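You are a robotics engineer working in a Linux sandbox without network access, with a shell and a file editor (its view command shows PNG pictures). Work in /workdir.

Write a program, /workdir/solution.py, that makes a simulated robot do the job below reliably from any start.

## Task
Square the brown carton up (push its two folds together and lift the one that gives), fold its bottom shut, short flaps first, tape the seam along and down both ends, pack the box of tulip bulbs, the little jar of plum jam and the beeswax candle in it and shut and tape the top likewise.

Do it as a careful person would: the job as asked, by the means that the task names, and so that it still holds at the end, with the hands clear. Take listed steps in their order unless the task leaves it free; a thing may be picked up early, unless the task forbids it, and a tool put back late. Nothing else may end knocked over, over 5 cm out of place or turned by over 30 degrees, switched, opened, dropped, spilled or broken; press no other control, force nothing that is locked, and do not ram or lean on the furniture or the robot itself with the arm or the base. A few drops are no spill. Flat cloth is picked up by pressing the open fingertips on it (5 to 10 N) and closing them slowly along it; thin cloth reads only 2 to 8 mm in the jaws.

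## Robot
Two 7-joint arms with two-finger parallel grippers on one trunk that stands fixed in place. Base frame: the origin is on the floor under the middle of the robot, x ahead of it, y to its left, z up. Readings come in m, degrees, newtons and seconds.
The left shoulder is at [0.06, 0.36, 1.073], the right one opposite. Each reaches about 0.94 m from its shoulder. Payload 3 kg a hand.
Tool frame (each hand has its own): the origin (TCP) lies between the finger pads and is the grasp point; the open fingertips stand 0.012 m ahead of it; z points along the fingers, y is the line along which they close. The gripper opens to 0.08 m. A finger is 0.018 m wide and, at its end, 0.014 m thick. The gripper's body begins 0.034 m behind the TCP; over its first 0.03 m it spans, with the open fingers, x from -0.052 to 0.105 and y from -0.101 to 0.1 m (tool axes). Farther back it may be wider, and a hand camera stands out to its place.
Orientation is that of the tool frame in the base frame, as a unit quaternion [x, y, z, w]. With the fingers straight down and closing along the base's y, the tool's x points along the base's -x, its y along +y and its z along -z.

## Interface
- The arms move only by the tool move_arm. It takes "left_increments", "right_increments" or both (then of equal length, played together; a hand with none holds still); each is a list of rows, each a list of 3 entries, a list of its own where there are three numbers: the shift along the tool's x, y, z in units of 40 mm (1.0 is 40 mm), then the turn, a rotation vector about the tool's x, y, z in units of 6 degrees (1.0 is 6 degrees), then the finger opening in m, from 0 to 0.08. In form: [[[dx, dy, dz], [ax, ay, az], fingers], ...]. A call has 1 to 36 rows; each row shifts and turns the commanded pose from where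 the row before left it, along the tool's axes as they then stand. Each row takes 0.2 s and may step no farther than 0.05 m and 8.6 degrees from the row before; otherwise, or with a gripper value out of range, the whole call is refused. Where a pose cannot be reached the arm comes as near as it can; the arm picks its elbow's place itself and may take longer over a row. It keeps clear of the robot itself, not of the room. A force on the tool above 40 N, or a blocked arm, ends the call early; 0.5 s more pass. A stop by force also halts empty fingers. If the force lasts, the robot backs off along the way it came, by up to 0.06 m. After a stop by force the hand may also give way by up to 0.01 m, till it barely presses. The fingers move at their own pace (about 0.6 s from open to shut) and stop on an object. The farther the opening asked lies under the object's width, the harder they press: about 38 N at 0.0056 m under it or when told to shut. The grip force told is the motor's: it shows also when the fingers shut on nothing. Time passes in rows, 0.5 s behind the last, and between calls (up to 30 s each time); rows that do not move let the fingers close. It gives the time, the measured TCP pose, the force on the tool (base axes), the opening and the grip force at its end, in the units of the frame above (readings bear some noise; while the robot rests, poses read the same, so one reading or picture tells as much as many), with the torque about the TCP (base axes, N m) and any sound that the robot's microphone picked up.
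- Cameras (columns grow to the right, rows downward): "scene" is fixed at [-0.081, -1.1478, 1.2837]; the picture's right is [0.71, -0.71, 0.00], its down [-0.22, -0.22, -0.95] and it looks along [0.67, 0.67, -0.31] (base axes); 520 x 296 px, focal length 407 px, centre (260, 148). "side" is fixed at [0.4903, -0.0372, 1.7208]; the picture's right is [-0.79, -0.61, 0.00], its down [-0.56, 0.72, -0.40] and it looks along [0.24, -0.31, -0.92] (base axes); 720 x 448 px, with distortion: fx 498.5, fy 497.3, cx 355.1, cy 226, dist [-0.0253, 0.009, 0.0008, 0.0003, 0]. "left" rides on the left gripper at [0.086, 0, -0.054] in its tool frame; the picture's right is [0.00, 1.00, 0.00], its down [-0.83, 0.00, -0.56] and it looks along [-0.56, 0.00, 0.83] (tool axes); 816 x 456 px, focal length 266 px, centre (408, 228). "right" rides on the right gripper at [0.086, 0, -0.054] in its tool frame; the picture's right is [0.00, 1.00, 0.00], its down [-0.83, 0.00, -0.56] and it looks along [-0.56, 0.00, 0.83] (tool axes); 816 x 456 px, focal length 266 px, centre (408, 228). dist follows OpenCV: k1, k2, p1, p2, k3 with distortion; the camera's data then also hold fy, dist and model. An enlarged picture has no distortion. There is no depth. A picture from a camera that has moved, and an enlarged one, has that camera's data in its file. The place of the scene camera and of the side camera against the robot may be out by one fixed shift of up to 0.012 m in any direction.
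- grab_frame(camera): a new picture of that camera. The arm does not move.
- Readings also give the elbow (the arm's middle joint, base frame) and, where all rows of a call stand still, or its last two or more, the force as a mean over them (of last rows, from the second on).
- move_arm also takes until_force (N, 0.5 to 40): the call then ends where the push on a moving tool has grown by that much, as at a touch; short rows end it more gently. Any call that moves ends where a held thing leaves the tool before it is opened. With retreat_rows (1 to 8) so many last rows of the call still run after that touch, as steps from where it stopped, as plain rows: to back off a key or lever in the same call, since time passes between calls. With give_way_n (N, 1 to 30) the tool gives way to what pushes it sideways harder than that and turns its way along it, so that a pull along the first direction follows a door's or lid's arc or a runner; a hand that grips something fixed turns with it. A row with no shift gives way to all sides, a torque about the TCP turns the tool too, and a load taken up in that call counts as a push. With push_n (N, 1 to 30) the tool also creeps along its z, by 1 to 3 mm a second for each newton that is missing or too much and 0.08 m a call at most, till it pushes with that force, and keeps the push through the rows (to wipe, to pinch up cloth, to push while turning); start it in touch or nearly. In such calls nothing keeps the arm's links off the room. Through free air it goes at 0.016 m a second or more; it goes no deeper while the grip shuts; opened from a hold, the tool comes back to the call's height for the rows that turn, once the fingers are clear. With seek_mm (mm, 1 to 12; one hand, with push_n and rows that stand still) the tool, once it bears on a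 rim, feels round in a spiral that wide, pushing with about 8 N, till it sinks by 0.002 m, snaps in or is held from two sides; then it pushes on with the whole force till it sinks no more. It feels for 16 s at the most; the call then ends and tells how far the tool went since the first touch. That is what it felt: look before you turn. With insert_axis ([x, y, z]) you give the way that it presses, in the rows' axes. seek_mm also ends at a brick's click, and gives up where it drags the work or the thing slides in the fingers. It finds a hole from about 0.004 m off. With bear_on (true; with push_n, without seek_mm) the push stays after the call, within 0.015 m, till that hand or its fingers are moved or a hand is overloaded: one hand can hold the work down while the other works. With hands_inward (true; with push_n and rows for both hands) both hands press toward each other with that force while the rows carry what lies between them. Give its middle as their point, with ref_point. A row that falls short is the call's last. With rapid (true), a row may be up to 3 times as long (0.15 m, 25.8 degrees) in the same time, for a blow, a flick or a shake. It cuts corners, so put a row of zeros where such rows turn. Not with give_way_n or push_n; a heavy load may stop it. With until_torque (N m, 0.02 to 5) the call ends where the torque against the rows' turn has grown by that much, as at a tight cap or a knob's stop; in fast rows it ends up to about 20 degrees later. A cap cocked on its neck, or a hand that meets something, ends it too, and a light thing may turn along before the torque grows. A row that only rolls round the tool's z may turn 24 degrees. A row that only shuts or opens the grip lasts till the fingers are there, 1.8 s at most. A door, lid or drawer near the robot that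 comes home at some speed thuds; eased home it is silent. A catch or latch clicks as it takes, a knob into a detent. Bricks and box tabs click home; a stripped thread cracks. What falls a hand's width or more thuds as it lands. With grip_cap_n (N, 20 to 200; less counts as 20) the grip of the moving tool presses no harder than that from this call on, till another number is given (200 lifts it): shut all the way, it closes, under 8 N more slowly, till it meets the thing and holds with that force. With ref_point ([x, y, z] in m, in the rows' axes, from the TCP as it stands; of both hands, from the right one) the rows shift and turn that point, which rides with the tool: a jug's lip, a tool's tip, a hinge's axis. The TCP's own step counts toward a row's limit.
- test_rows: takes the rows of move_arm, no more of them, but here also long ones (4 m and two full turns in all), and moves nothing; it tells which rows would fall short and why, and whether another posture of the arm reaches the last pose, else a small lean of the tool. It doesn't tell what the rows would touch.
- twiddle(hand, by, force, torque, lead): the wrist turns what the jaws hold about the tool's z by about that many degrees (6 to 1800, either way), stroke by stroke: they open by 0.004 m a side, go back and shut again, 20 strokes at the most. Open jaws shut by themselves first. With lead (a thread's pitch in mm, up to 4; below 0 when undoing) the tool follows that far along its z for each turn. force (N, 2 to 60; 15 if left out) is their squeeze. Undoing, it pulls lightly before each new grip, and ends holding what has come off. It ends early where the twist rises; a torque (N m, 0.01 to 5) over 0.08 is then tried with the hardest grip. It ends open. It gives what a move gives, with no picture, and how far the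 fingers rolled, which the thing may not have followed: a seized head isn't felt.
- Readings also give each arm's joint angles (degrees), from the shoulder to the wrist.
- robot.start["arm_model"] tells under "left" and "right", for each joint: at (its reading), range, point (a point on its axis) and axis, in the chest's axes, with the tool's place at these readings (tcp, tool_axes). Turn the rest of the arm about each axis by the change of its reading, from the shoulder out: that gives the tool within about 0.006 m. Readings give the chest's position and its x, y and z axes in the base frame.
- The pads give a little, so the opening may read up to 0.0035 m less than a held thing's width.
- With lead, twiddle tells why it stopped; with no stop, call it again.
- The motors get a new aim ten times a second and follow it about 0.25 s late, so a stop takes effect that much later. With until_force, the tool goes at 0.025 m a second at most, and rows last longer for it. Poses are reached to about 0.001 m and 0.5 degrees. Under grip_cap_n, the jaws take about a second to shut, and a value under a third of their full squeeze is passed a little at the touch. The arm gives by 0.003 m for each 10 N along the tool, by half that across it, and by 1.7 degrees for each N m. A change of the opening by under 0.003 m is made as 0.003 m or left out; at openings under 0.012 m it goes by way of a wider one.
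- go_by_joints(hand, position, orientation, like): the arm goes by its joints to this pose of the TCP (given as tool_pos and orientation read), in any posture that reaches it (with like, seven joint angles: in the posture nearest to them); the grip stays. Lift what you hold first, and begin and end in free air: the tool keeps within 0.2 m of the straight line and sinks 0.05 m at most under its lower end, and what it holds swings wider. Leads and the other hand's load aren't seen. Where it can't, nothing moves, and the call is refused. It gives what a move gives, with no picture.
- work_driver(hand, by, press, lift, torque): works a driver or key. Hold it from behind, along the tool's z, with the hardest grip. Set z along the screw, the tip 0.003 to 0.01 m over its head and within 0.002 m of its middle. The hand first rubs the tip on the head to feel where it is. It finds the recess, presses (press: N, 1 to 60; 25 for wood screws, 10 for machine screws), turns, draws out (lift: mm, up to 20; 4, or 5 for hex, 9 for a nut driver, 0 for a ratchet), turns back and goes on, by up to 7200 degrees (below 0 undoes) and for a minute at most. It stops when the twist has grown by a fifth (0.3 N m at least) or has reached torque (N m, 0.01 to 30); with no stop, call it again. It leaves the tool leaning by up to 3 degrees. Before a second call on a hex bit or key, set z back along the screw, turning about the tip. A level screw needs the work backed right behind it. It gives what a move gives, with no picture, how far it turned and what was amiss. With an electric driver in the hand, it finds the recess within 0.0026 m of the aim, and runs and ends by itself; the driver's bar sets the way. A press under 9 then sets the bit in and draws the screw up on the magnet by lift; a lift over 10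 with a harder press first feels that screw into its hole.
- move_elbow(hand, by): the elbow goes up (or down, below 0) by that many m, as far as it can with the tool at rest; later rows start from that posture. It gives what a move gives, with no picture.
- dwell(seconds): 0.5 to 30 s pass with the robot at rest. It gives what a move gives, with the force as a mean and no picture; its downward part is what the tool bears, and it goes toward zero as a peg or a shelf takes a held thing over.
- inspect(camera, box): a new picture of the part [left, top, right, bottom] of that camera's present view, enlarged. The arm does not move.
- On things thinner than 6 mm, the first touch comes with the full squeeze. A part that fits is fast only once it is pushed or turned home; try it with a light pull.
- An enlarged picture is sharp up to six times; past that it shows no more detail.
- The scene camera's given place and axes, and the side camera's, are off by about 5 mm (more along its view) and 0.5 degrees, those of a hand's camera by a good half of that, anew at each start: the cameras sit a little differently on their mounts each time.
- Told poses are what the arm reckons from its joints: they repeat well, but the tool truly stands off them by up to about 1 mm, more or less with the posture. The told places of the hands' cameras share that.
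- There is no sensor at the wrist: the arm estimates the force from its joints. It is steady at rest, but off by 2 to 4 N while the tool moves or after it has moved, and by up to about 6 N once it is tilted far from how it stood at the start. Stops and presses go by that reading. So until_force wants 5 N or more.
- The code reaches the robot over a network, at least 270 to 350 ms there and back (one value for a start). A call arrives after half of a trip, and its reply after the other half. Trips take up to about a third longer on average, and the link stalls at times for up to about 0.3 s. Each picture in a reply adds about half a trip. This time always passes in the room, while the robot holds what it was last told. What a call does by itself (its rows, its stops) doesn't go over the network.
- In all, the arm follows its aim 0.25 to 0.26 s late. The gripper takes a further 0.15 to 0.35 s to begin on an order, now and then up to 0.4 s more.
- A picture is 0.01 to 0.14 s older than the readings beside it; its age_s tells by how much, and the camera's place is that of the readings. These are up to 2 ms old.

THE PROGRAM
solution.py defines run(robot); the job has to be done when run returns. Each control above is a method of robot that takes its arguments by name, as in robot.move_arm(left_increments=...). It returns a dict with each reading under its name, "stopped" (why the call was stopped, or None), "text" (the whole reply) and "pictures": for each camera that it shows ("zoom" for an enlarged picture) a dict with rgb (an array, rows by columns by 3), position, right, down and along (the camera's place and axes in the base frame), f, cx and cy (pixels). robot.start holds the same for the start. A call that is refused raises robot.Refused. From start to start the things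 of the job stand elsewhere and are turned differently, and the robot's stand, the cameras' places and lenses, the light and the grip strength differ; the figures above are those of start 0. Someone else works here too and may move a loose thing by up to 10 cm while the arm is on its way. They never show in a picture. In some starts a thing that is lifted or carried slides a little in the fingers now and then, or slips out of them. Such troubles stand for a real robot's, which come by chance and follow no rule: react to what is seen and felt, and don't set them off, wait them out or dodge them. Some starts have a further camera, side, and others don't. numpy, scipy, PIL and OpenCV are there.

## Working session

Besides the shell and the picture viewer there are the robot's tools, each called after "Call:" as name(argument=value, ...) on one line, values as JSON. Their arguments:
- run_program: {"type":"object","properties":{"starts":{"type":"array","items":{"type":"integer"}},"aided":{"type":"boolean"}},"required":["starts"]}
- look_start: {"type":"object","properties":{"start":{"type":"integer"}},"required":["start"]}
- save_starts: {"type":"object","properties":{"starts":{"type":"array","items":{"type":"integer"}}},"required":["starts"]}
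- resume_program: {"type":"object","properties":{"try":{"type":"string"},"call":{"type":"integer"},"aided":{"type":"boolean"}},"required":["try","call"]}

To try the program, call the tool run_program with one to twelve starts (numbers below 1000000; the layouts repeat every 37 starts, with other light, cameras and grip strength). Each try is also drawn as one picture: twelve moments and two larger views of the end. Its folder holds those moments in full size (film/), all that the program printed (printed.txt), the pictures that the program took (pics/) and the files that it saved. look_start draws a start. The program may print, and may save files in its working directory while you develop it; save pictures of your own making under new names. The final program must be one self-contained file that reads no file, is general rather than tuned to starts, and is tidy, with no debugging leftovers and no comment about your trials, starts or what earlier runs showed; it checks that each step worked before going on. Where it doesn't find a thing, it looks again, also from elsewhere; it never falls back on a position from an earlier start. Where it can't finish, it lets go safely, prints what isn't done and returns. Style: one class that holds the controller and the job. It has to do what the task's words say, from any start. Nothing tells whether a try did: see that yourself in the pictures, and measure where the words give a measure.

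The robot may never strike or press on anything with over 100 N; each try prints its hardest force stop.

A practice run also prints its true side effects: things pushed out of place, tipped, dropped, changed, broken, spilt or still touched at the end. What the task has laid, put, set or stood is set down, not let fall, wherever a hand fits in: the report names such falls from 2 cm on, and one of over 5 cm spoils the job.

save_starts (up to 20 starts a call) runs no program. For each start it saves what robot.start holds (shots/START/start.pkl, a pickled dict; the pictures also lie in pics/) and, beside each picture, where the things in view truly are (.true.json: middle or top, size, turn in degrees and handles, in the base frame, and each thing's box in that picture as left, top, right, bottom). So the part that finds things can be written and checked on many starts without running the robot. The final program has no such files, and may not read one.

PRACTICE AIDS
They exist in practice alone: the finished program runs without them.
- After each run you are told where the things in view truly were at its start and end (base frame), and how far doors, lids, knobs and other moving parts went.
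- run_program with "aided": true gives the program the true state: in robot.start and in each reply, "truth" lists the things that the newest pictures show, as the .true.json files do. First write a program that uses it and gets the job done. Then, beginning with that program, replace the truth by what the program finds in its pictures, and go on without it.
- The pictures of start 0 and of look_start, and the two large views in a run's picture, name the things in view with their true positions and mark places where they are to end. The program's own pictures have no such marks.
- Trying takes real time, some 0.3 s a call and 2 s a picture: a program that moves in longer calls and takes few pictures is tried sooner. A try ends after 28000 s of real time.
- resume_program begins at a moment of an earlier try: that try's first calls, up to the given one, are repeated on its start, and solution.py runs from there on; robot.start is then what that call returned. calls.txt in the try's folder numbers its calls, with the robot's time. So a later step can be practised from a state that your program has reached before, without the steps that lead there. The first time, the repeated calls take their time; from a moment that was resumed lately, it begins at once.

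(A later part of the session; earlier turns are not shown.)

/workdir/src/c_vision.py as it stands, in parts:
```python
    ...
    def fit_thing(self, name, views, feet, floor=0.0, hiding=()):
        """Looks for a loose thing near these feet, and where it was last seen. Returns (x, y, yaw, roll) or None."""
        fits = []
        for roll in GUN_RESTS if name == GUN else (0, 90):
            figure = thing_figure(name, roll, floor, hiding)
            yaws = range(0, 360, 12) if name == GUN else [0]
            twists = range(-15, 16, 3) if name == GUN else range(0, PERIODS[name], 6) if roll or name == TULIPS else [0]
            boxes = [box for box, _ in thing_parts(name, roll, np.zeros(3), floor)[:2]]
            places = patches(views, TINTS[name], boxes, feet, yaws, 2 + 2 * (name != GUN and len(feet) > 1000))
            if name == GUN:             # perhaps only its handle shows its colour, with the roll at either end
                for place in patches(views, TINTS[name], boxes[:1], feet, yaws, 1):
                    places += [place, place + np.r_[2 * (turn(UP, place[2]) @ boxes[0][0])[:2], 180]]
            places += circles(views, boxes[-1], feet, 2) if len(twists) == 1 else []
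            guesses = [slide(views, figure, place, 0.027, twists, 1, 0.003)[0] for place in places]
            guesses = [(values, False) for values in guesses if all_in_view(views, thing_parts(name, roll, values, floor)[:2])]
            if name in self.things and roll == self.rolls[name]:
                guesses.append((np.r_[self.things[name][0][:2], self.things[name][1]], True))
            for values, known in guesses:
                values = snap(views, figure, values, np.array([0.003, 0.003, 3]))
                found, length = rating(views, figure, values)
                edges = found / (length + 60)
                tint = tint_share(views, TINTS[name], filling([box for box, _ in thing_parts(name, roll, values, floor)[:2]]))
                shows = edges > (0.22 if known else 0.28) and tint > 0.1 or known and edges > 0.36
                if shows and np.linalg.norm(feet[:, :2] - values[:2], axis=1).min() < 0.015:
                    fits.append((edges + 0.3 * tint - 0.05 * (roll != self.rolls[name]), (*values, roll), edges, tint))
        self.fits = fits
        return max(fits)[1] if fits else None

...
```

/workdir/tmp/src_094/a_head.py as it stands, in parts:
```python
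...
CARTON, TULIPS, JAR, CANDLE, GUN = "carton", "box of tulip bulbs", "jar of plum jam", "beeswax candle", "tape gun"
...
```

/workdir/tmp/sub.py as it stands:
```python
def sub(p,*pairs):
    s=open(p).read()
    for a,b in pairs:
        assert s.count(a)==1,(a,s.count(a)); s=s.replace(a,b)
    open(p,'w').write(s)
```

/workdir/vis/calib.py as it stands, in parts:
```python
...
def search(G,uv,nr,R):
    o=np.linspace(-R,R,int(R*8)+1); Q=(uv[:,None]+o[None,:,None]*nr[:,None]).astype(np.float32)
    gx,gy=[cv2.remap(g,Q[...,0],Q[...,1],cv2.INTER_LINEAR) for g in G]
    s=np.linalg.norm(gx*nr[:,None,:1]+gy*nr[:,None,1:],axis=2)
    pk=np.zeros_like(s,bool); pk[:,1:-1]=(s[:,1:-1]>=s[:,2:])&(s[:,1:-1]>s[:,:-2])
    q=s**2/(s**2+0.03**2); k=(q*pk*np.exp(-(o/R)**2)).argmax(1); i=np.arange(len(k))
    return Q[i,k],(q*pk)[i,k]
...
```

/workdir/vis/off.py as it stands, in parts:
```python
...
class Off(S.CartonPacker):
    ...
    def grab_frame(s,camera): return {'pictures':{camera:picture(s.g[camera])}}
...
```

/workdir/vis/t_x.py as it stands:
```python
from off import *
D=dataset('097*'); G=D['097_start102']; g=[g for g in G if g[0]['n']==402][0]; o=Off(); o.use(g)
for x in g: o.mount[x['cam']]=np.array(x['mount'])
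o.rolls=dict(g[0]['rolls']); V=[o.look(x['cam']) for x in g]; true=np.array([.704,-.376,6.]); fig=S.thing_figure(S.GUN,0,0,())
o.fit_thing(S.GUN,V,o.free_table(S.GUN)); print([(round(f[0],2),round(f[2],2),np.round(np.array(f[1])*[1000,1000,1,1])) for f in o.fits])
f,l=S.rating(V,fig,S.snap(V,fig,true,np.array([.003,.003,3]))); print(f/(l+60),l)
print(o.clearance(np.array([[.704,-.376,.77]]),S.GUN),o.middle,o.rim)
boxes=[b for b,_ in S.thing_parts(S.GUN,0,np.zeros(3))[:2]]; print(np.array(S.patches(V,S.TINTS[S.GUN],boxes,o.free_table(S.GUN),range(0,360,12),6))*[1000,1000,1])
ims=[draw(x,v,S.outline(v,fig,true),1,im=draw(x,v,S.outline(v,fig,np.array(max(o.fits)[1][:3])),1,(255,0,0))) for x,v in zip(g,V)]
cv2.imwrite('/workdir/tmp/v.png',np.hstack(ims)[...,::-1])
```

```bash
cd /workdir && python3 - <<'E'
exec(open('tmp/sub.py').read())
sub('src/c_vision.py',
('''2 + 2 * (name != GUN and len(feet) > 1000))''','''4 if len(feet) > 1000 else 2)'''))
E
cd vis; OMP_NUM_THREADS=1 python3 t_x.py | head -1; cd ..; grep -E '^#(38[5-9]|39[0-9]|40[0-5]) |SEE' runs/098_start102/log.txt | cut -c1-190 | head -40; awk '{printf "%s:%s%s ",$1,$2,($4=="grab_frame"?"G":($4=="test_rows"?"T":""))}' runs/094_start104/calls.txt | cut -d' ' -f120-215
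```

```text
[(np.float64(0.36), np.float64(0.31), array([ 776., -363.,  165.,    0.])), (np.float64(0.44), np.float64(0.34), array([ 770., -341.,  200.,    0.])), (np.float64(0.55), np.float64(0.47), array([ 705., -377.,    7.,    0.])), (np.float64(0.36), np.float64(0.29), array([ 757., -331.,  223.,    0.]))]
SEE carton True best0 q0.37 L4102 (635 -131) -16.6 w90 [85 46 87 45] ERR(1.5 -1.5) 0.3 w-2.4 [-4 1 -1 1] cpu0.7
SEE tape gun (718 -704) 13.4 tip90 e0.37 t0.29 ERR(0.9 1.6) -0.6 tilt90 z46 cpu11.7
SEE tape gun (718 -704) 13.4 tip90 e0.41 t0.00 ERR(0.9 1.6) -0.6 tilt90 z46 cpu3.7
#385 t970 recover_gun>reach_for |R p(748 -698 918) F(0 -2 -1) g80.2 >> (616 -199 820) y163.0 t90 w? t[? ? ? ?]
#386 t-1 still_there>fit_near
SEE tape gun (716 -705) 14.2 tip90 e0.40 t0.00 ERR(-0.6 0.8) 0.2 tilt90 z46 cpu5.3
#387 t980 recover_gun>reach_for |R p(749 -697 867) F(-1 -2 -0) g80.2 >> (616 -199 820) y163.0 t90 w? t[? ? ? ?]
#388 t982 tip_gun>grip |R p(750 -697 867) F(-1 -2 -1) g49.8 >> (616 -199 820) y163.0 t90 w? t[? ? ? ?]
#389 t983 recover_gun>tip_gun |R p(750 -697 966) F(-1 -2 -5) g49.8 >> (616 -199 820) y163.0 t90 w? t[? ? ? ?]
#390 t987 travel>swing |R p(732 -398 973) F(0 -2 -6) g49.8 >> (616 -199 820) y163.0 t90 w87 t[88 88 44 44]
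#391 t989 tip_gun>set_down |R p(732 -399 894) F(-1 -1 -5) g49.8 >> (616 -199 820) y163.0 t90 w87 t[88 88 44 44]
#392 t992 tip_gun>set_down |R p(731 -399 861) F(1 -2 -2) g49.8 >> (616 -199 820) y163.0 t90 w87 t[88 88 44 44]
#393 t993 set_down>grip |R p(731 -399 861) F(2 -2 -2) g63.8 >> (616 -199 820) y163.0 t90 w87 t[88 88 44 44]
#394 t996 recover_gun>tip_gun |R p(718 -370 900) F(1 -3 -1) g80.2 >> (616 -199 820) y163.0 t90 w87 t[88 88 44 44]
#395 t998 survey>rise |R p(718 -371 1070) F(1 -2 -1) g80.2 >> (616 -199 820) y163.0 t90 w87 t[88 88 44 44]
#396 t1002 travel>swing |L p(549 -30 1102) F(0 -1 1) g80.2 |R p(550 -521 1100) F(0 -2 -1) g80.2 >> (616 -199 820) y163.0 t90 w87 t[88 88 44 44]
#397 t-1 recover_gun>survey
#398 t-1 recover_gun>survey
SEE tape gun (699 -416) 8.4 tip0 e0.47 t0.39 ERR(0.9 -0.1) 0.4 tilt0 z29 cpu12.3
#399 t1018 travel>swing |L p(450 300 1100) F(1 -1 1) g80.2 >> (616 -199 820) y163.0 t90 w? t[? ? 44 ?]
#400 t1022 travel>swing |L p(673 -6 1037) F(0 -0 1) g80.2 |R p(599 -256 1038) F(1 -2 -1) g80.2 >> (616 -199 820) y163.0 t90 w87 t[88 88 44 44]
#401 t-1 view_carton>find_carton
#402 t-1 view_carton>find_carton
SEE carton True best0 q0.50 L4019 (633 -130) -16.5 w92 [90 46 84 44] ERR(-0.7 -0.6) 0.4 w-0.4 [2 1 -4 -0] cpu0.7
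#403 t1030 travel>swing |L p(567 -112 1017) F(1 -0 3) g80.2 |R p(531 -480 1100) F(-0 -1 -0) g80.2 >> (616 -199 820) y163.0 t90 w87 t[88 88 44 44]
#404 t-1 approach>find_carton
#405 t-1 approach>find_carton
SEE carton True best0 q0.45 L5166 (633 -130) -16.6 w92 [89 45 86 45] ERR(-0.5 -0.5) 0.3 w-0.8 [0 0 -3 1] cpu0.2
SEE tape gun (697 -416) 8.3 tip0 e0.49 t0.60 ERR(-0.8 -0.0) 0.3 tilt0 z29 cpu5.0
SEE tape gun (694 -416) 8.3 tip0 e0.38 t0.63 ERR(-3.9 0.3) 0.3 tilt0 z29 cpu6.7
SEE tape gun (729 -675) 0.0 tip0 e0.52 t0.77 ERR(-1.3 -0.2) 0.0 tilt0 z29 cpu5.0
SEE carton True best0 q0.37 L4054 (634 -131) -16.4 w92 [83 88 90 88] ERR(-0.7 -0.7) 0.1 w-0.5 [-6 -2 -0 -3] cpu0.2
SEE tape [0.68 0.76 0.68 0.76] 
120:311.2 121:313.3 122:315.7 123:321.6 124:324.4 125:325.5 126:327.4 127:327.8G 128:328.3G 129:334.1 130:334.4G 131:335.0G 132:338.1 133:343.6 134:346.3 135:346.7G 136:351.7 137:352.1G 138:359.3 139:361.6 140:363.6 141:364.9 142:366.7 143:370.5 144:377.8 145:378.1T 146:378.5T 147:378.8T 148:380.3 149:383.1 150:385.4 151:387.7 152:389.9 153:391.9 154:394.0 155:396.1 156:400.7 157:404.6 158:406.8 159:409.1 160:411.4 161:413.6 162:416.0 163:417.9 164:420.3 165:425.0 166:426.9 167:429.0 168:436.4 169:436.8T 170:445.0 171:450.8 172:452.1 173:454.3 174:456.6 175:458.9 176:461.1 177:463.2 178:465.2 179:467.2 180:469.3 181:471.4 182:473.4 183:475.4 184:477.3 185:479.8 186:482.0 187:490.1 188:493.3 189:495.0 190:496.7 191:499.8 192:501.1 193:502.7 194:503.1G 195:508.3 196:509.8 197:513.1 198:513.5G 199:514.0G 200:520.3 201:520.6G 202:521.2G 203:535.9 204:540.1 205:542.4 206:544.7 207:545.9 208:547.6 209:549.4 210:551.1 211:553.3 212:559.3 213:559.6G 214:560.2G 215:566.1
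```

```bash
cd /workdir && cat > solution.py <<'E'
import numpy as np
from scipy.spatial.transform import Rotation
def run(robot):
    def show(r):
        T={t["name"]:t for t in (r["truth"]["things"] if isinstance(r["truth"],dict) else r["truth"])}
        c=T.get("brown carton",{}); g=T.get("teal tape gun",{})
        print(r["t"],"L",np.round(r["left_tool_pos"],3),r["left_wrist_force"],"R",np.round(r["right_tool_pos"],3),r["right_wrist_force"],r["right_finger_gap"],r["right_gripper_force"],"C",c.get("centre"),c.get("yaw"),c.get("tilt"),"G",g.get("tilt"),r["text"].split("heard")[1:][:1])
    r=robot.start; a=np.array([np.cos(np.radians(-17)),np.sin(np.radians(-17)),0])
    R=Rotation.from_quat(r["right_orientation"]).as_matrix()
    show(r)
    for k in range(12):
        d=R.T@(a*0.002)/0.04
        r=robot.move_arm(right_increments=[[d.tolist(),[0,0,0],0.0]]+[[[0,0,0],[0,0,0],0.0]]*5); show(r)
    robot.grab_frame(camera="scene"); robot.grab_frame(camera="side")
E
```

```text
(no output)
```

Call:
resume_program(try="094_start104", call=173, aided=true)

```text
start 104: the program ran to its end; ended at 480 s after 14 calls; force stops 0; side effects: pc carton back bottom is still touched; pc gun is still touched; picture: runs/099_start104/film.png
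truly, at the start (base frame, m): brown carton middle [0.722, -0.238, 0.772], turned -68.0 degrees; box of tulip bulbs middle [0.608, -0.013, 0.791], turned -90.0 degrees; brown carton inside top [0.683, -0.254, 0.843], turned -68.0 degrees; little jar of plum jam middle [0.663, -0.524, 0.804], turned -77.0 degrees; beeswax candle middle [0.708, -0.06, 0.797], turned -105.0 degrees; brown carton left bottom flap middle [0.636, -0.241, 0.778], turned to 0.0 degrees (shut 90.0, open 0.0); brown carton back bottom flap middle [0.697, -0.4, 0.781], turned to 0.0 degrees (shut 90.0, open 0.0); brown carton front bottom flap middle [0.644, -0.27, 0.772], turned to 0.0 degrees (shut 90.0, open 0.0); brown carton left wall middle [0.71, -0.211, 0.778], turned to 2.0 degrees (shut 90.0, open 0.0); brown carton right bottom flap middle [0.712, -0.426, 0.774], turned to -0.0 degrees (shut 90.0, open 0.0)
truly, at the end (base frame, m): brown carton middle [0.626, -0.223, 0.896], turned -7.0 degrees; box of tulip bulbs middle [0.782, -0.54, 0.791], turned -45.0 degrees; brown carton inside top [0.635, -0.15, 0.934], turned -7.0 degrees; little jar of plum jam middle [0.663, -0.524, 0.804], turned -77.0 degrees; beeswax candle middle [0.581, -0.54, 0.797], turned 135.0 degrees; brown carton back bottom flap middle [0.646, -0.114, 0.939], turned to 90.2 degrees (shut 90.0, open 0.0); teal tape gun middle [0.409, -0.065, 1.004], turned -18.0 degrees; brown carton back wall middle [0.649, -0.081, 0.889], turned to 92.7 degrees (shut 90.0, open 0.0); brown carton right bottom flap middle [0.704, -0.156, 0.937], turned to 89.9 degrees (shut 90.0, open 0.0); brown carton left bottom flap middle [0.572, -0.144, 0.937], turned to 89.9 degrees (shut 90.0, open 0.0); brown carton front bottom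 flap middle [0.631, -0.185, 0.942], turned to 90.2 degrees (shut 90.0, open 0.0); brown carton right wall middle [0.739, -0.164, 0.892], turned to 87.3 degrees (shut 90.0, open 0.0); brown carton left wall middle [0.537, -0.14, 0.892], turned to 87.3 degrees (shut 90.0, open 0.0); brown carton back top flap middle [0.649, -0.086, 0.805], turned to 0.8 degrees (shut 90.0, open 0.0); brown carton left top flap middle [0.536, -0.144, 0.813], turned to 0.0 degrees (shut 90.0, open 0.0); brown carton front top flap middle [0.626, -0.226, 0.812], turned to 1.5 degrees (shut 90.0, open 0.0)
truly, parts that move: brown carton left bottom flap turns from 90 (shut) to 0 (open) degrees: 0 at the start, 0 to 131.8 on the way, 89.9 at the end; brown carton back bottom flap turns from 90 (shut) to 0 (open) degrees: 0 at the start, -3.4 to 90.3 on the way, 90.2 at the end; brown carton front bottom flap turns from 90 (shut) to 0 (open) degrees: 0 at the start, 0 to 90.4 on the way, 90.2 at the end; brown carton left wall turns from 90 (shut) to 0 (open) degrees: 2 at the start, 2 to 135 on the way, 87.3 at the end; brown carton right bottom flap turns from 90 (shut) to 0 (open) degrees: -0 at the start, -0 to 132.9 on the way, 89.9 at the end; brown carton back wall turns from 90 (shut) to 0 (open) degrees: 178 at the start, 45 to 178 on the way, 92.7 at the end; brown carton left top flap turns from 90 (shut) to 0 (open) degrees: 0 at the start, 0 to 0 on the way, 0 at the end; brown carton front top flap turns from 90 (shut) to 0 (open) degrees: 0 at the start, -0.2 to 4.8 on the way, 1.5 at the end
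454.3 L [ 0.645 -0.076  0.954] [-1.8, 1.9, 8.8] R [ 0.357 -0.049  0.996] [-3.1, -2.7, -0.9] 0.022 32.8 C [0.601, -0.208, 0.889] -17.0 90 G 90 []
456.4 L [ 0.645 -0.076  0.954] [-1.7, 1.8, 8.8] R [ 0.359 -0.05   0.996] [-3.3, -2.3, -0.8] 0.022 32.9 C [0.601, -0.208, 0.889] -17.0 90 G 90 []
458.5 L [ 0.645 -0.076  0.954] [-1.6, 1.8, 8.9] R [ 0.361 -0.051  0.996] [-3.2, -1.7, -0.6] 0.022 33.1 C [0.601, -0.208, 0.889] -17.0 90 G 90 []
460.5 L [ 0.645 -0.076  0.954] [-1.6, 1.9, 8.8] R [ 0.363 -0.051  0.996] [-2.9, -1.7, -1.6] 0.022 33.1 C [0.601, -0.208, 0.889] -17.0 90 G 90 []
462.6 L [ 0.645 -0.076  0.954] [-1.6, 1.9, 8.8] R [ 0.365 -0.052  0.996] [-2.9, -1.5, -1.6] 0.022 32.9 C [0.601, -0.208, 0.889] -17.0 90 G 90 []
464.6 L [ 0.645 -0.076  0.954] [-1.4, 1.9, 8.3] R [ 0.366 -0.053  0.996] [-4.3, -0.8, -1.9] 0.022 33.5 C [0.601, -0.208, 0.889] -17.0 90 G 90 [': rip']
466.7 L [ 0.646 -0.075  0.954] [0.5, 0.5, 7.1] R [ 0.368 -0.053  0.995] [-7.5, -0.6, -1.8] 0.022 33.0 C [0.603, -0.208, 0.889] -17.0 90 G 90 []
468.7 L [ 0.647 -0.075  0.954] [3.1, 0.2, 6.2] R [ 0.369 -0.054  0.996] [-8.9, -0.1, -1.4] 0.022 32.9 C [0.604, -0.209, 0.889] -16.0 90 G 90 []
470.8 L [ 0.647 -0.075  0.953] [2.6, -0.5, 6.6] R [ 0.371 -0.054  0.995] [-8.3, -0.4, -1.5] 0.022 33.0 C [0.607, -0.21, 0.889] -15.0 90 G 90 []
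472.8 L [ 0.647 -0.075  0.953] [2.8, 0.3, 6.3] R [ 0.372 -0.055  0.995] [-9.1, -0.7, -1.1] 0.022 33.0 C [0.61, -0.212, 0.89] -14.0 90 G 90 []
474.9 L [ 0.647 -0.075  0.953] [2.9, 0.5, 6.2] R [ 0.374 -0.055  0.995] [-8.6, -0.6, -1.7] 0.022 33.1 C [0.615, -0.216, 0.892] -12.0 91 G 90 []
476.9 L [ 0.647 -0.075  0.953] [2.8, 0.7, 6.3] R [ 0.375 -0.056  0.995] [-8.7, -0.8, -1.7] 0.022 33.2 C [0.619, -0.218, 0.893] -10.0 92 G 90 []
479.0 L [ 0.647 -0.074  0.953] [2.6, 1.1, 6.1] R [ 0.377 -0.057  0.995] [-8.9, -1.1, -1.8] 0.022 32.9 C [0.626, -0.223, 0.896] -7.0 93 G 90 []
```

```bash
cd /workdir && python3 - <<'E'
import glob,re
for d in sorted(glob.glob('runs/089*')+glob.glob('runs/091*')):
    L=[l for l in open(d+'/log.txt') if l.startswith('#')]; o=d[5:]
    for i,l in enumerate(L):
        if 'end_tape>roll' in l and 'lay_tape' in L[i-1] and '|L' in L[i-1]:
            c=lambda l:(re.search(r'>> \(([^)]*)\) y(\S+)',l) or [0,'?','?'])
            j=i
            while 'leave_carton' not in L[j] and j<len(L)-1: j+=1
            n=sum('press_roller>roll' in x for x in L[i:j])
            o+=' | L F(%s) n%d %s y%s -> %s y%s'%(re.search(r'F\(([^)]*)\)',L[i-1]).group(1),n,c(L[i-1])[1],c(L[i-1])[2],c(L[j-1])[1],c(L[j-1])[2])
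    print(o)
E
```

```text
089_start19 | L F(-1 2 14) n4 605 -207 889 y-16.0 -> 607 -207 889 y-16.0 | L F(-1 2 14) n8 617 -198 820 y166.0 -> 619 -198 820 y166.0
089_start25 | L F(-4 0 12) n6 604 -207 889 y-16.0 -> 606 -208 889 y-16.0 | L F(-5 1 14) n7 615 -205 820 y162.0 -> 616 -205 820 y162.0
089_start27 | L F(-1 0 13) n5 603 -206 889 y-17.0 -> 605 -207 889 y-17.0 | L F(-4 1 12) n5 614 -196 820 y165.0 -> 615 -197 820 y165.0
089_start28 | L F(-4 -3 11) n5 603 -207 889 y-17.0 -> 607 -208 889 y-16.0 | L F(-5 0 12) n5 613 -199 820 y162.0 -> 616 -200 820 y163.0
089_start29 | L F(-1 3 8) n4 604 -205 889 y-17.0 -> 607 -206 889 y-16.0 | L F(-2 4 8) n4 616 -197 820 y164.0 -> 618 -198 820 y164.0
089_start30 | L F(-2 3 9) n6 602 -205 889 y-17.0 -> 607 -206 889 y-16.0 | L F(-2 3 9) n6 614 -197 820 y163.0 -> 616 -198 820 y163.0
089_start31 | L F(-3 0 12) n5 602 -210 889 y-16.0 -> 605 -211 889 y-15.0 | L F(-4 2 12) n5 614 -199 820 y164.0 -> 616 -199 820 y164.0
089_start32 | L F(-3 3 9) n6 603 -210 889 y-17.0 -> 607 -211 889 y-16.0 | L F(-3 3 11) n4 615 -204 820 y162.0 -> 616 -204 820 y162.0
091_start33 | L F(-2 1 10) n5 602 -208 889 y-17.0 -> 605 -209 889 y-16.0 | L F(-4 2 12) n6 613 -197 820 y165.0 -> 615 -198 820 y165.0
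091_start34 | L F(-2 1 10) n8 603 -207 889 y-17.0 -> 611 -207 889 y-14.0 | L F(-3 3 11) n5 611 -202 820 y163.0 -> 614 -203 820 y164.0
091_start35 | L F(-2 0 8) n5 603 -209 889 y-17.0 -> 605 -210 889 y-16.0 | L F(-4 3 10) n6 612 -197 820 y165.0 -> 614 -198 820 y166.0
091_start36 | L F(-0 1 11) n7 600 -206 889 y-17.0 -> 604 -207 889 y-17.0 | L F(-1 1 10) n4 612 -197 820 y164.0 -> 613 -197 820 y164.0
091_start46 | L F(-2 1 11) n4 600 -204 889 y-17.0 -> 603 -204 889 y-16.0 | L F(-1 -0 11) n5 614 -204 820 y162.0 -> 616 -204 820 y162.0
091_start47 | L F(-5 3 11) n5 600 -209 889 y-16.0 -> 604 -209 889 y-16.0 | L F(-3 3 13) n4 614 -199 820 y163.0 -> 617 -200 820 y163.0
091_start48 | L F(-3 3 11) n7 604 -207 889 y-17.0 -> 608 -208 889 y-17.0 | L F(-2 2 12) n6 617 -196 820 y164.0 -> 618 -197 820 y165.0
091_start57 | L F(-2 1 9) n4 603 -208 889 y-17.0 -> 604 -209 889 y-16.0 | L F(-4 2 9) n5 613 -197 820 y163.0 -> 614 -197 820 y163.0
091_start58 | L F(-4 2 14) n4 604 -211 889 y-16.0 -> 606 -212 889 y-16.0 | L F(-4 2 13) n5 614 -205 820 y162.0 -> 616 -205 820 y162.0
091_start59 | L F(-3 1 13) n4 599 -207 889 y-17.0 -> 602 -207 889 y-17.0 | L F(-5 2 14) n4 614 -200 820 y163.0 -> 616 -201 820 y163.0
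```

```bash
cd /workdir && ls && wc -l src/* && grep -n "beside_seam\|def press_roller\|def lay_tape" src/*.py
```

```text
build.py
craft.py
e1.py
fl
k1.py
k2.py
k3.py
kin.py
lc
lg
lib0.py
mont.py
packopt.py
pics
po2.py
po3.py
po4.py
runs
shots
sm
solution.py
src
src_before_wiring
start0
tapepics.py
tmp
truth.py
vis
viz.py
  161 src/a_head.py
  257 src/a_sight.py
   22 src/a_start.py
  199 src/b_motion.py
  181 src/c_vision.py
  782 src/d_job.py
  114 src/z_dev.py
 1716 total
src/d_job.py:566:    def press_roller(self, start, way, lean, force):
src/d_job.py:622:    def lay_tape(self):
src/d_job.py:624:        def beside_seam(height):
src/d_job.py:637:        self.travel(left=[shifted(beside_seam(0.06), self.n * 0.07), beside_seam(0)])
src/d_job.py:638:        self.move(left=beside_seam(0.01), step=0.02)
src/d_job.py:639:        self.move(left=beside_seam(-0.007), step=0.004, settle=1)
```

```bash
cd /workdir && cat src/a_head.py src/a_start.py src/b_motion.py
```

```text
"""Makes up a flat carton, packs it and tapes it shut, with two arms and their hand cameras.

A pose is (position, rotation matrix, finger opening) of a tool in the base frame.
The carton's axes are `a` along its long walls and `n` across them.
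"""
import copy
import itertools
import re
from functools import partial
from types import SimpleNamespace

import cv2
import numpy as np
from scipy.optimize import least_squares
from scipy.spatial.transform import Rotation, Slerp

HANDS = ("left", "right")
UP = np.array([0.0, 0.0, 1.0])
TABLE = 0.77
TABLE_TOP = np.array([(x, y, TABLE) for x in np.arange(0.53, 0.96, 0.01) for y in np.arange(-0.84, 0.2, 0.01)])
OPEN = 0.08
TOO_HARD = 3                        # poses rated harder than this are out of reach or lack room
TIP = 0.012                         # the fingertips stand this far ahead of the TCP
# The outline of an open finger's black pad, as the hand's camera sees it; tool frame.
PAD = np.array([(7.6, 39, 10.8), (7.6, 49.7, 10.8), (7.6, 49.7, -5.5), (7.6, 47.1, -5.5),
                (-7.6, 47.1, -5.5), (-7.6, 39, -5.5), (-7.6, 39, 0.5)]) / 1000

# The carton: wall middles from its centre, flap length, card thickness, hinge heights.
HALF_A, HALF_N, FLAP, CARD = 0.1018, 0.0717, 0.071, 0.003
LONG_WALL, SHORT_WALL, WALL_HEIGHT, SLOT = 0.2, 0.14, 0.096, 0.0034
RIM_BOTTOM_UP, RIM_UPRIGHT, SHORT_DROP = 0.167, 0.098, 0.004
FLOOR = 0.0075
FLAPS = (0, 90, 180, 270)           # the flaps are named by their outward directions from a

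# Places where both arms reach well.
FLAT_PLACE, FLAT_YAW = np.array([0.675, -0.18, TABLE]), -90.0
WORK_PLACE, STAND_YAW, TAPE_YAW = np.array([0.633, -0.135, TABLE]), -80.0, -18.0
TURN_PLACE = np.array([0.70, -0.36, TABLE])     # here the gun is turned nose down
WORK_EDGE = -0.425                  # loose things wait to the right of this line, by their height at least

CARTON, TULIPS, JAR, CANDLE, GUN = "carton", "box of tulip bulbs", "jar of plum jam", "beeswax candle", "tape gun"
# Half length, half width, corner radius and height of each loose thing.
SHAPES = {TULIPS: (0.045, 0.026, 0.0, 0.042), JAR: (0.027, 0.027, 0.027, 0.068),
          CANDLE: (0.024, 0.024, 0.024, 0.054), GUN: (0.154, 0.063, 0.02, 0.058)}
PERIODS = {TULIPS: 180, JAR: 360, CANDLE: 180, GUN: 360}    # lying, each looks alike after this turn
# Their parts as seen: x, y, lowest and highest z, then the radius, or the half length and the half width.
PARTS = {TULIPS: [(0, 0, 0, 0.0416, 0.044, 0.0253)], CANDLE: [(0, 0, 0, 0.052, 0.0237)],
         JAR: [(0, 0, 0, 0.05, 0.0265), (0, 0, 0.055, 0.0665, 0.025)],
         GUN: [(-0.088, -0.0175, 0.017, 0.0425, 0.065, 0.0107), (0.036, 0.01, 0.053, 0.054, 0.0368),
               (0.036, 0.01, 0.005, 0.054, 0.0536), (0.1395, -0.049, 0.005, 0.055, 0.012)]}
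PLATE = (0.0125, -0.009, 0.057, 0.058, 0.0525, 0.03)    # face down, the gun looks mirrored, with this on top
# Colours against the table's, as logarithms of red over green, green over blue and brightness, each with its spread.
TINTS = {TULIPS: [((-0.75, 0.12, -0.6), (0.25, 0.2, 0.8))], GUN: [((-0.9, -0.4, -0.6), (0.3, 0.17, 0.8))],
         CANDLE: [((0.02, 0.54, -0.3), (0.15, 0.17, 0.6))],
         JAR: [((0.18, -0.25, -1.0), (0.2, 0.2, 0.4)), ((0.05, 0.4, -0.5), (0.1, 0.17, 0.35))]}
CARD_TINT = [((0.0, -0.11, -0.3), (0.07, 0.09, 0.12))]
# The hand is longer than the carton, so it goes in diagonally and tilted. For each good: its
# place along a and n, the hand's heading from a, its roll and pitch, and how deep it grips.
PACKING = {TULIPS: (0.049, 0.005, -61, 17, 22, 0.016), JAR: (-0.056, 0.031, 66, 17, 15, 0.020),
           CANDLE: (-0.044, -0.030, -67, -17, 14, 0.016)}

# How the gun can lie: for each roll about its length, the rise of its nose and the height of its middle.
GUN_RESTS = {0: (0, 0.029), 90: (6.4, 0.0455), 180: (4, 0.027), 270: (21.5, 0.0497)}
HANDLE = 0.024                                  # the width of the gun's handle
GUN_GRIP = np.array([-0.030, -0.017, 0.03])     # on the handle next to the roll, from the middle of the gun's foot
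GUN_END = np.array([-0.138, 0.0175, 0.021])     # on the handle's end when it lies face down
GUN_LENGTH = 0.29                               # from there to the nose
ROLLER = np.array([-0.171, -0.033, 0.0])        # the roller's axle from that grip; x runs to the handle's end
ROLLER_RADIUS, TAPE = 0.012, 0.048              # the tape's width
TAIL = 0.052                                    # the tape goes this far down the ends
CUTTING_LEAN = 38                               # at this lean the blade meets the tape on the near end
GUN_PITCH = 17.5                                # pitched so, the hand's camera braces the handle against the gun's weight


def unit(v):
    return np.asarray(v, float) / np.linalg.norm(v)


def turn(axis, degrees):
    return Rotation.from_rotvec(unit(axis) * np.radians(degrees)).as_matrix()


def heading(yaw):
    return np.array([np.cos(np.radians(yaw)), np.sin(np.radians(yaw)), 0.0])


def axes(yaw):
    return heading(yaw), heading(yaw + 90)


def wrap(degrees, period=360):
    return (degrees + period / 2) % period - period / 2


def frame(z, x):
    """The rotation whose z axis is z and whose x axis lies nearest to x."""
    z = unit(z)
    x = unit(x - z * (x @ z))
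    return np.column_stack([x, np.cross(z, x), z])


def leaning(toward, lean, camera):
    """Fingers down, the wrist leaning `toward` a side by `lean` degrees, the camera on side `camera`."""
    return frame(-UP * np.cos(np.radians(lean)) - toward * np.sin(np.radians(lean)), camera)


def by_tip(tip, rotation, gap):
    return tip - rotation[:, 2] * TIP, rotation, gap


def shifted(pose, by):
    return (pose[0] + by, *pose[1:])


def by_hand(left, right):
    """The list of poses of each hand that is given one pose or several."""
    return {hand: [way] if isinstance(way[0], np.ndarray) else list(way)
            for hand, way in zip(HANDS, (left, right)) if way is not None}


def together(*pairs):
    """From pairs of poses (left, right), the way of each hand; None for a hand without poses."""
    return [None if way[0] is None else way for way in zip(*pairs)]


def apart(left, right):
    """The two poses drawn apart till both hands have room to turn, or None where they have it."""
    lack = 0.25 - (left[0][1] - right[0][1])
    return (shifted(left, heading(90) * lack / 2), shifted(right, heading(-90) * lack / 2)) if lack > 0.03 else None


def spaced(first, last, step=10):
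    return np.linspace(first, last, int(np.ceil(abs(last - first) / step)) + 1)


def angle_between(first, second):
    return np.degrees(Rotation.from_matrix(first.T @ second).magnitude())


def shape_of(name, roll):
    """The shape of a thing that lies rolled by so many degrees about its length."""
    half_a, half_n, _, height = SHAPES[name]
    return (half_a, height / 2, 0.0, 2 * half_n) if roll % 180 else SHAPES[name]


def block_distance(points, middle, yaw, shape):
    """How far the points lie outside an upright block with rounded corners."""
    half_a, half_n, radius, height = shape
    local = np.abs((points - middle) @ np.column_stack(axes(yaw))) - [half_a - radius, half_n - radius]
    sideways = np.linalg.norm(np.maximum(local, 0), axis=-1) + np.minimum(local.max(-1), 0) - radius
    return np.maximum(sideways, points[..., 2] - TABLE - height)


def hand_underside(gap):
    """Points of the hand that could meet something below it, in the tool frame."""
    fingers = [(x, s * (gap / 2 + y), z) for x in (-0.009, 0.009) for s in (-1, 1)
               for y, z in ((0, TIP), (0.014, TIP), (0.025, -0.021))]
    body = [(x, y, -0.034) for x in (-0.02, 0.02) for y in np.linspace(-0.102, 0.102, 9)]
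    fittings = [(x, y, -0.043) for x in (-0.052, 0.075, 0.103) for y in (-0.02, 0.02)]
    wrist = [heading(yaw) * 0.055 + UP * z for yaw in range(0, 360, 45) for z in (-0.12, -0.19, -0.26)]
    return np.array(fingers + body + fittings + wrist)


class CartonPacker:
    """The controller and the job. A step that fails raises RuntimeError."""

    def __init__(self, robot):
        self.robot = robot
        self.state = robot.start
        self.arms = {hand: self.arm_model(hand) for hand in HANDS}
        self.aim = {hand: (*self.pose(hand), OPEN) for hand in HANDS}
        self.held = None                # what the right hand holds
        self.grasp = None, 0, 0.0       # what it took last, at what pitch and depth
        self.homes = {}                 # where each thing was first taken from
        self.things = {}                # name: (middle of its foot, yaw)
        self.rolls = dict.fromkeys(SHAPES, 0)   # how far a fall has rolled it over
        self.packed = set()
        self.middle = self.yaw = None   # the carton's foot
        self.wall = 2.0                 # the angle between its walls
        self.rim = None                 # height of the upper long flaps' hinges
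        self.flaps = {}                 # the upper flaps' angles by outward direction; inward is positive
        self.views = []                 # the newest views of the carton
        self.mount = {hand: (self.state["pictures"][hand]["position"] - self.pose(hand)[0]) @ self.pose(hand)[1] for hand in HANDS}

    # ---------------------------------------------------------------- arms

    def arm_model(self, hand):
        model, chest = self.state["arm_model"][hand], np.array(self.state["chest position"])
        ends = np.radians(model["range"]).T
        ends[0, 3] = np.radians(22)     # the robot does not stretch its elbow any further
        return {"at": np.radians(model["at"]), "range": ends,
                "point": np.array(model["point"]) + chest, "axis": np.array([unit(x) for x in model["axis"]]),
                "tcp": np.array(model["tcp"]) + chest,
                "tool": Rotation.from_matrix(np.array(model["tool_axes"]).T).as_matrix()}

    def pose(self, hand):
        return (np.array(self.state[hand + "_tool_pos"], float),
                Rotation.from_quat(self.state[hand + "_orientation"]).as_matrix())

    def force(self, hand):
        return np.array(self.state[hand + "_wrist_force"], float)

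    def gap(self, hand):
        return self.state[hand + "_finger_gap"]

    def heard(self, sound):
        return re.search(rf"heard:.*\b{sound}\b", self.state["text"]) is not None

    def joints(self, hand):
        return np.radians(self.state[hand + "_joint angles"])

    def forward(self, hand, joints):
        """The tool's position and rotation at these joint angles, and the Jacobian."""
        arm = self.arms[hand]
        turns = Rotation.from_rotvec(arm["axis"] * (joints - arm["at"])[:, None]).as_matrix()
        rotation, shift = np.eye(3), np.zeros(3)
        points, directions = np.zeros((7, 3)), np.zeros((7, 3))
        for i in range(7):
            points[i], directions[i] = rotation @ arm["point"][i] + shift, rotation @ arm["axis"][i]
            shift = shift + rotation @ (arm["point"][i] - turns[i] @ arm["point"][i])
            rotation = rotation @ turns[i]
        tcp = rotation @ arm["tcp"] + shift
        return tcp, rotation @ arm["tool"], np.vstack([np.cross(directions, tcp - points).T, 0.3 * directions.T])

    def solve(self, hand, pose, joints, rounds=40):
        """Joint angles for the pose, away from the joints' ends, and how strained they are."""
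        low, high = self.arms[hand]["range"]
        for left in range(rounds, 0, -1):
            position, rotation, jacobian = self.forward(hand, joints)
            error = np.r_[pose[0] - position, 0.3 * Rotation.from_matrix(pose[1] @ rotation.T).as_rotvec()]
            inverse = jacobian.T @ np.linalg.inv(jacobian @ jacobian.T + 2e-4 * np.eye(6))
            change = inverse @ error
            if left > 8:
                pull = -0.6 * ((2 * joints - low - high) / (high - low)) ** 5
                pull[2] -= 0.08 * joints[2]
                change += pull - inverse @ (jacobian @ pull)
            joints = np.clip(joints + change * min(1, 0.3 / (np.abs(change).max() + 1e-9)), low, high)
        strain = np.sum(((2 * joints - low - high) / (high - low)) ** 6) + 0.1 * abs(joints[2]) + 0.3 * (joints[5] < 0)
        return joints, strain + 1000 * np.linalg.norm(error)

    def posture(self, hand, pose, then=(), forearm=(0, 80, -80)):
        """The least strained posture for the pose, from which the poses `then` can be followed."""
        reach = pose[0] - self.arms[hand]["point"][0]
        swing = np.degrees(np.arctan2(reach[1], reach[0])) * self.arms[hand]["axis"][0, 2]
        options = []
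        for twist, roll in itertools.product(forearm, (-45, 60, -150)):
            first, strain = self.solve(hand, pose, np.radians([swing, 30, 0, 100, twist, 60, roll]))
            joints = first
            for later in then if strain < 3 else ():
                joints, later_strain = self.solve(hand, later, joints, 20)
                strain = max(strain, later_strain)
            options.append((strain, first))
        return min(options, key=lambda option: option[0])

    @staticmethod
    def rows_between(start, end, step, spin):
        return max(np.linalg.norm(end[0] - start[0]) / step, angle_between(start[1], end[1]) / spin)

    def move(self, left=None, right=None, step=0.04, spin=8.0, settle=0, slack=0.004, **options):
        """Straight moves through a pose or a list of poses for each hand, the hands in step.

        A row goes `step` m and `spin` degrees at most, and a stretched arm may fall short by `slack`.
        Returns whether it ended at an asked-for touch.
        """
        given = by_hand(left, right)
        length = max(map(len, given.values()))
        ways = {hand: [self.aim[hand]] + way + way[-1:] * (length - len(way)) for hand, way in given.items()}
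        path = {hand: [] for hand in ways}
        for i in range(length):
            count = max(1, int(np.ceil(max(self.rows_between(*way[i:i + 2], step, spin) for way in ways.values()) - 1e-6)))
            for hand, way in ways.items():
                (start, rotation, _), (end, final, gap) = way[i:i + 2]
                twist = Rotation.from_matrix(rotation.T @ final).as_rotvec()
                path[hand] += [(start + (end - start) * part, rotation @ Rotation.from_rotvec(twist * part).as_matrix(), gap)
                               for part in np.arange(1, count + 1) / count]
        return self.play({hand: poses + poses[-1:] * settle for hand, poses in path.items()}, slack, options)

    def rows(self, hand, poses):
        return [[(before[1].T @ (after[0] - before[0]) / 0.04).tolist(),
                 (np.degrees(Rotation.from_matrix(before[1].T @ after[1]).as_rotvec()) / 6).tolist(), float(after[2])]
                for before, after in zip([self.aim[hand]] + poses, poses)]

    def in_reach(self, hand, poses):
        return "fall short" not in self.robot.test_rows(**{hand + "_increments": self.rows(hand, poses)})["text"]

    def play(self, path, slack, options):
        total = len(next(iter(path.values())))
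        for first in range(0, total, 36):
            rows = {hand + "_increments": self.rows(hand, poses[first:first + 36]) for hand, poses in path.items()}
            self.state = self.robot.move_arm(**rows, **options)
            text, stop = self.state["text"], self.state["stopped"]
            self.aim.update({hand: poses[first:first + 36][-1] for hand, poses in path.items()})
            if stop:
                self.take_stock(HANDS)
                if "as was asked" in stop:
                    return True
                if "left the tool" in stop and self.held is None:
                    done = first + int(re.search(r"row (\d+)", stop).group(1)) - 1
                    return self.move(**{hand: poses[min(done, total - 1):] for hand, poses in path.items()}, **options)
                raise RuntimeError(stop)
            if "out of reach" in text:
                short = max(np.linalg.norm(self.pose(hand)[0] - self.aim[hand][0]) for hand in path)
                self.take_stock([hand for hand in path if hand + " hand out of reach" in text])
                if short > slack:
                    raise RuntimeError("a pose was out of reach")
        return False

    def take_stock(self, hands):
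        """Counts further moves from where the hands really are."""
        self.aim.update({hand: (*self.pose(hand), self.aim[hand][2]) for hand in hands})

    def hover(self, left=None, right=None, step=0.03, **options):
        """A move that ends at rest in free air, where the aim is set right; a load bends the wrist, though."""
        self.move(left, right, step, settle=1, **options)
        for hand in by_hand(left, right):
            position, rotation = self.pose(hand)
            self.aim[hand] = position, self.aim[hand][1] if hand == "right" and self.held else rotation, self.aim[hand][2]

    def travel(self, left=None, right=None, pace=1.0):
        """A move through free air; two hands keep far enough apart to turn.

        Of a list of poses it goes to the first, in a posture that suits the others as well.
        """
        ways = by_hand(left, right)
        start = len(ways) == 2 and apart(self.aim["left"], self.aim["right"])
        end = len(ways) == 2 and apart(ways["left"][0], ways["right"][0])
        if start:
            self.move(*start, slack=0.05)
        if end:
            self.swing({hand: [pose] + ways[hand] for hand, pose in zip(HANDS, end)}, pace)
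            self.hover(ways["left"][0], ways["right"][0], slack=0.03)
        else:
            self.swing(ways, pace)

    def swing(self, ways, pace):
        """Goes along the joints, so that the wrists wind the right way round."""
        parts, curves, postures, count = np.linspace(0, 1, 25), {}, {}, 2
        for hand, (goal, *then) in ways.items():
            start, end = self.joints(hand), self.posture(hand, goal, then)[1]
            positions, rotations, _ = map(np.array, zip(*[self.forward(hand, start + (end - start) * part) for part in parts]))
            for pose, index, share in ((self.aim[hand], 0, 1 - parts), (goal, -1, parts)):
                positions += np.outer(share, pose[0] - positions[index])
                twist = Rotation.from_matrix(pose[1] @ rotations[index].T).as_rotvec()
                rotations = Rotation.from_rotvec(np.outer(share, twist)).as_matrix() @ rotations
            positions[:, 2] = np.maximum(positions[:, 2], np.linspace(positions[0, 2], positions[-1, 2], 25))
            poses = list(zip(positions, rotations))
            rows = max(self.rows_between(*pair, 0.05 * pace, 8.5 * pace) for pair in zip(poses, poses[1:]))
            count = max(count, int(np.ceil(25 * rows)))
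            curves[hand], postures[hand] = (positions, Slerp(parts, Rotation.from_matrix(rotations)), goal[2]), end
        times = np.linspace(0, 1, count + 1)[1:]
        try:
            self.hover(step=0.05, spin=8.59, slack=0.03, **{
                hand: [(np.array([np.interp(t, parts, column) for column in positions.T]), slerp(t).as_matrix(), gap) for t in times]
                for hand, (positions, slerp, gap) in curves.items()})
        except RuntimeError:
            if self.state["stopped"]:
                raise
            for hand, way in ways.items():
                self.by_joints(hand, way[0], postures[hand])

    def by_joints(self, hand, pose, joints):
        """The robot's own way to a pose and a posture."""
        self.state = self.robot.go_by_joints(hand=hand, position=pose[0].tolist(), like=np.degrees(joints).tolist(),
                                             orientation=Rotation.from_matrix(pose[1]).as_quat().tolist())
        self.take_stock([hand])
        if self.state["stopped"]:
            raise RuntimeError(self.state["stopped"])

    def grip(self, hand, gap, **options):
        self.move(**{hand: (*self.aim[hand][:2], gap)}, **options)

    def rise(self, height, hands=HANDS):
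        """Lifts the hands straight up till their TCPs are this high over the table, or the arms are stretched."""
        lifts = {hand: TABLE + height - self.aim[hand][0][2] for hand in hands}
        ways = {hand: shifted(self.aim[hand], UP * lift) for hand, lift in lifts.items() if lift > 0.005}
        if ways:
            self.move(**ways, slack=1.0)

    @staticmethod
    def rest_pose(hand):
        position = {"left": [0.45, 0.30, TABLE + 0.33], "right": [0.53, -0.48, TABLE + 0.33]}[hand]
        return np.array(position), frame(-UP, heading(180)), OPEN
```

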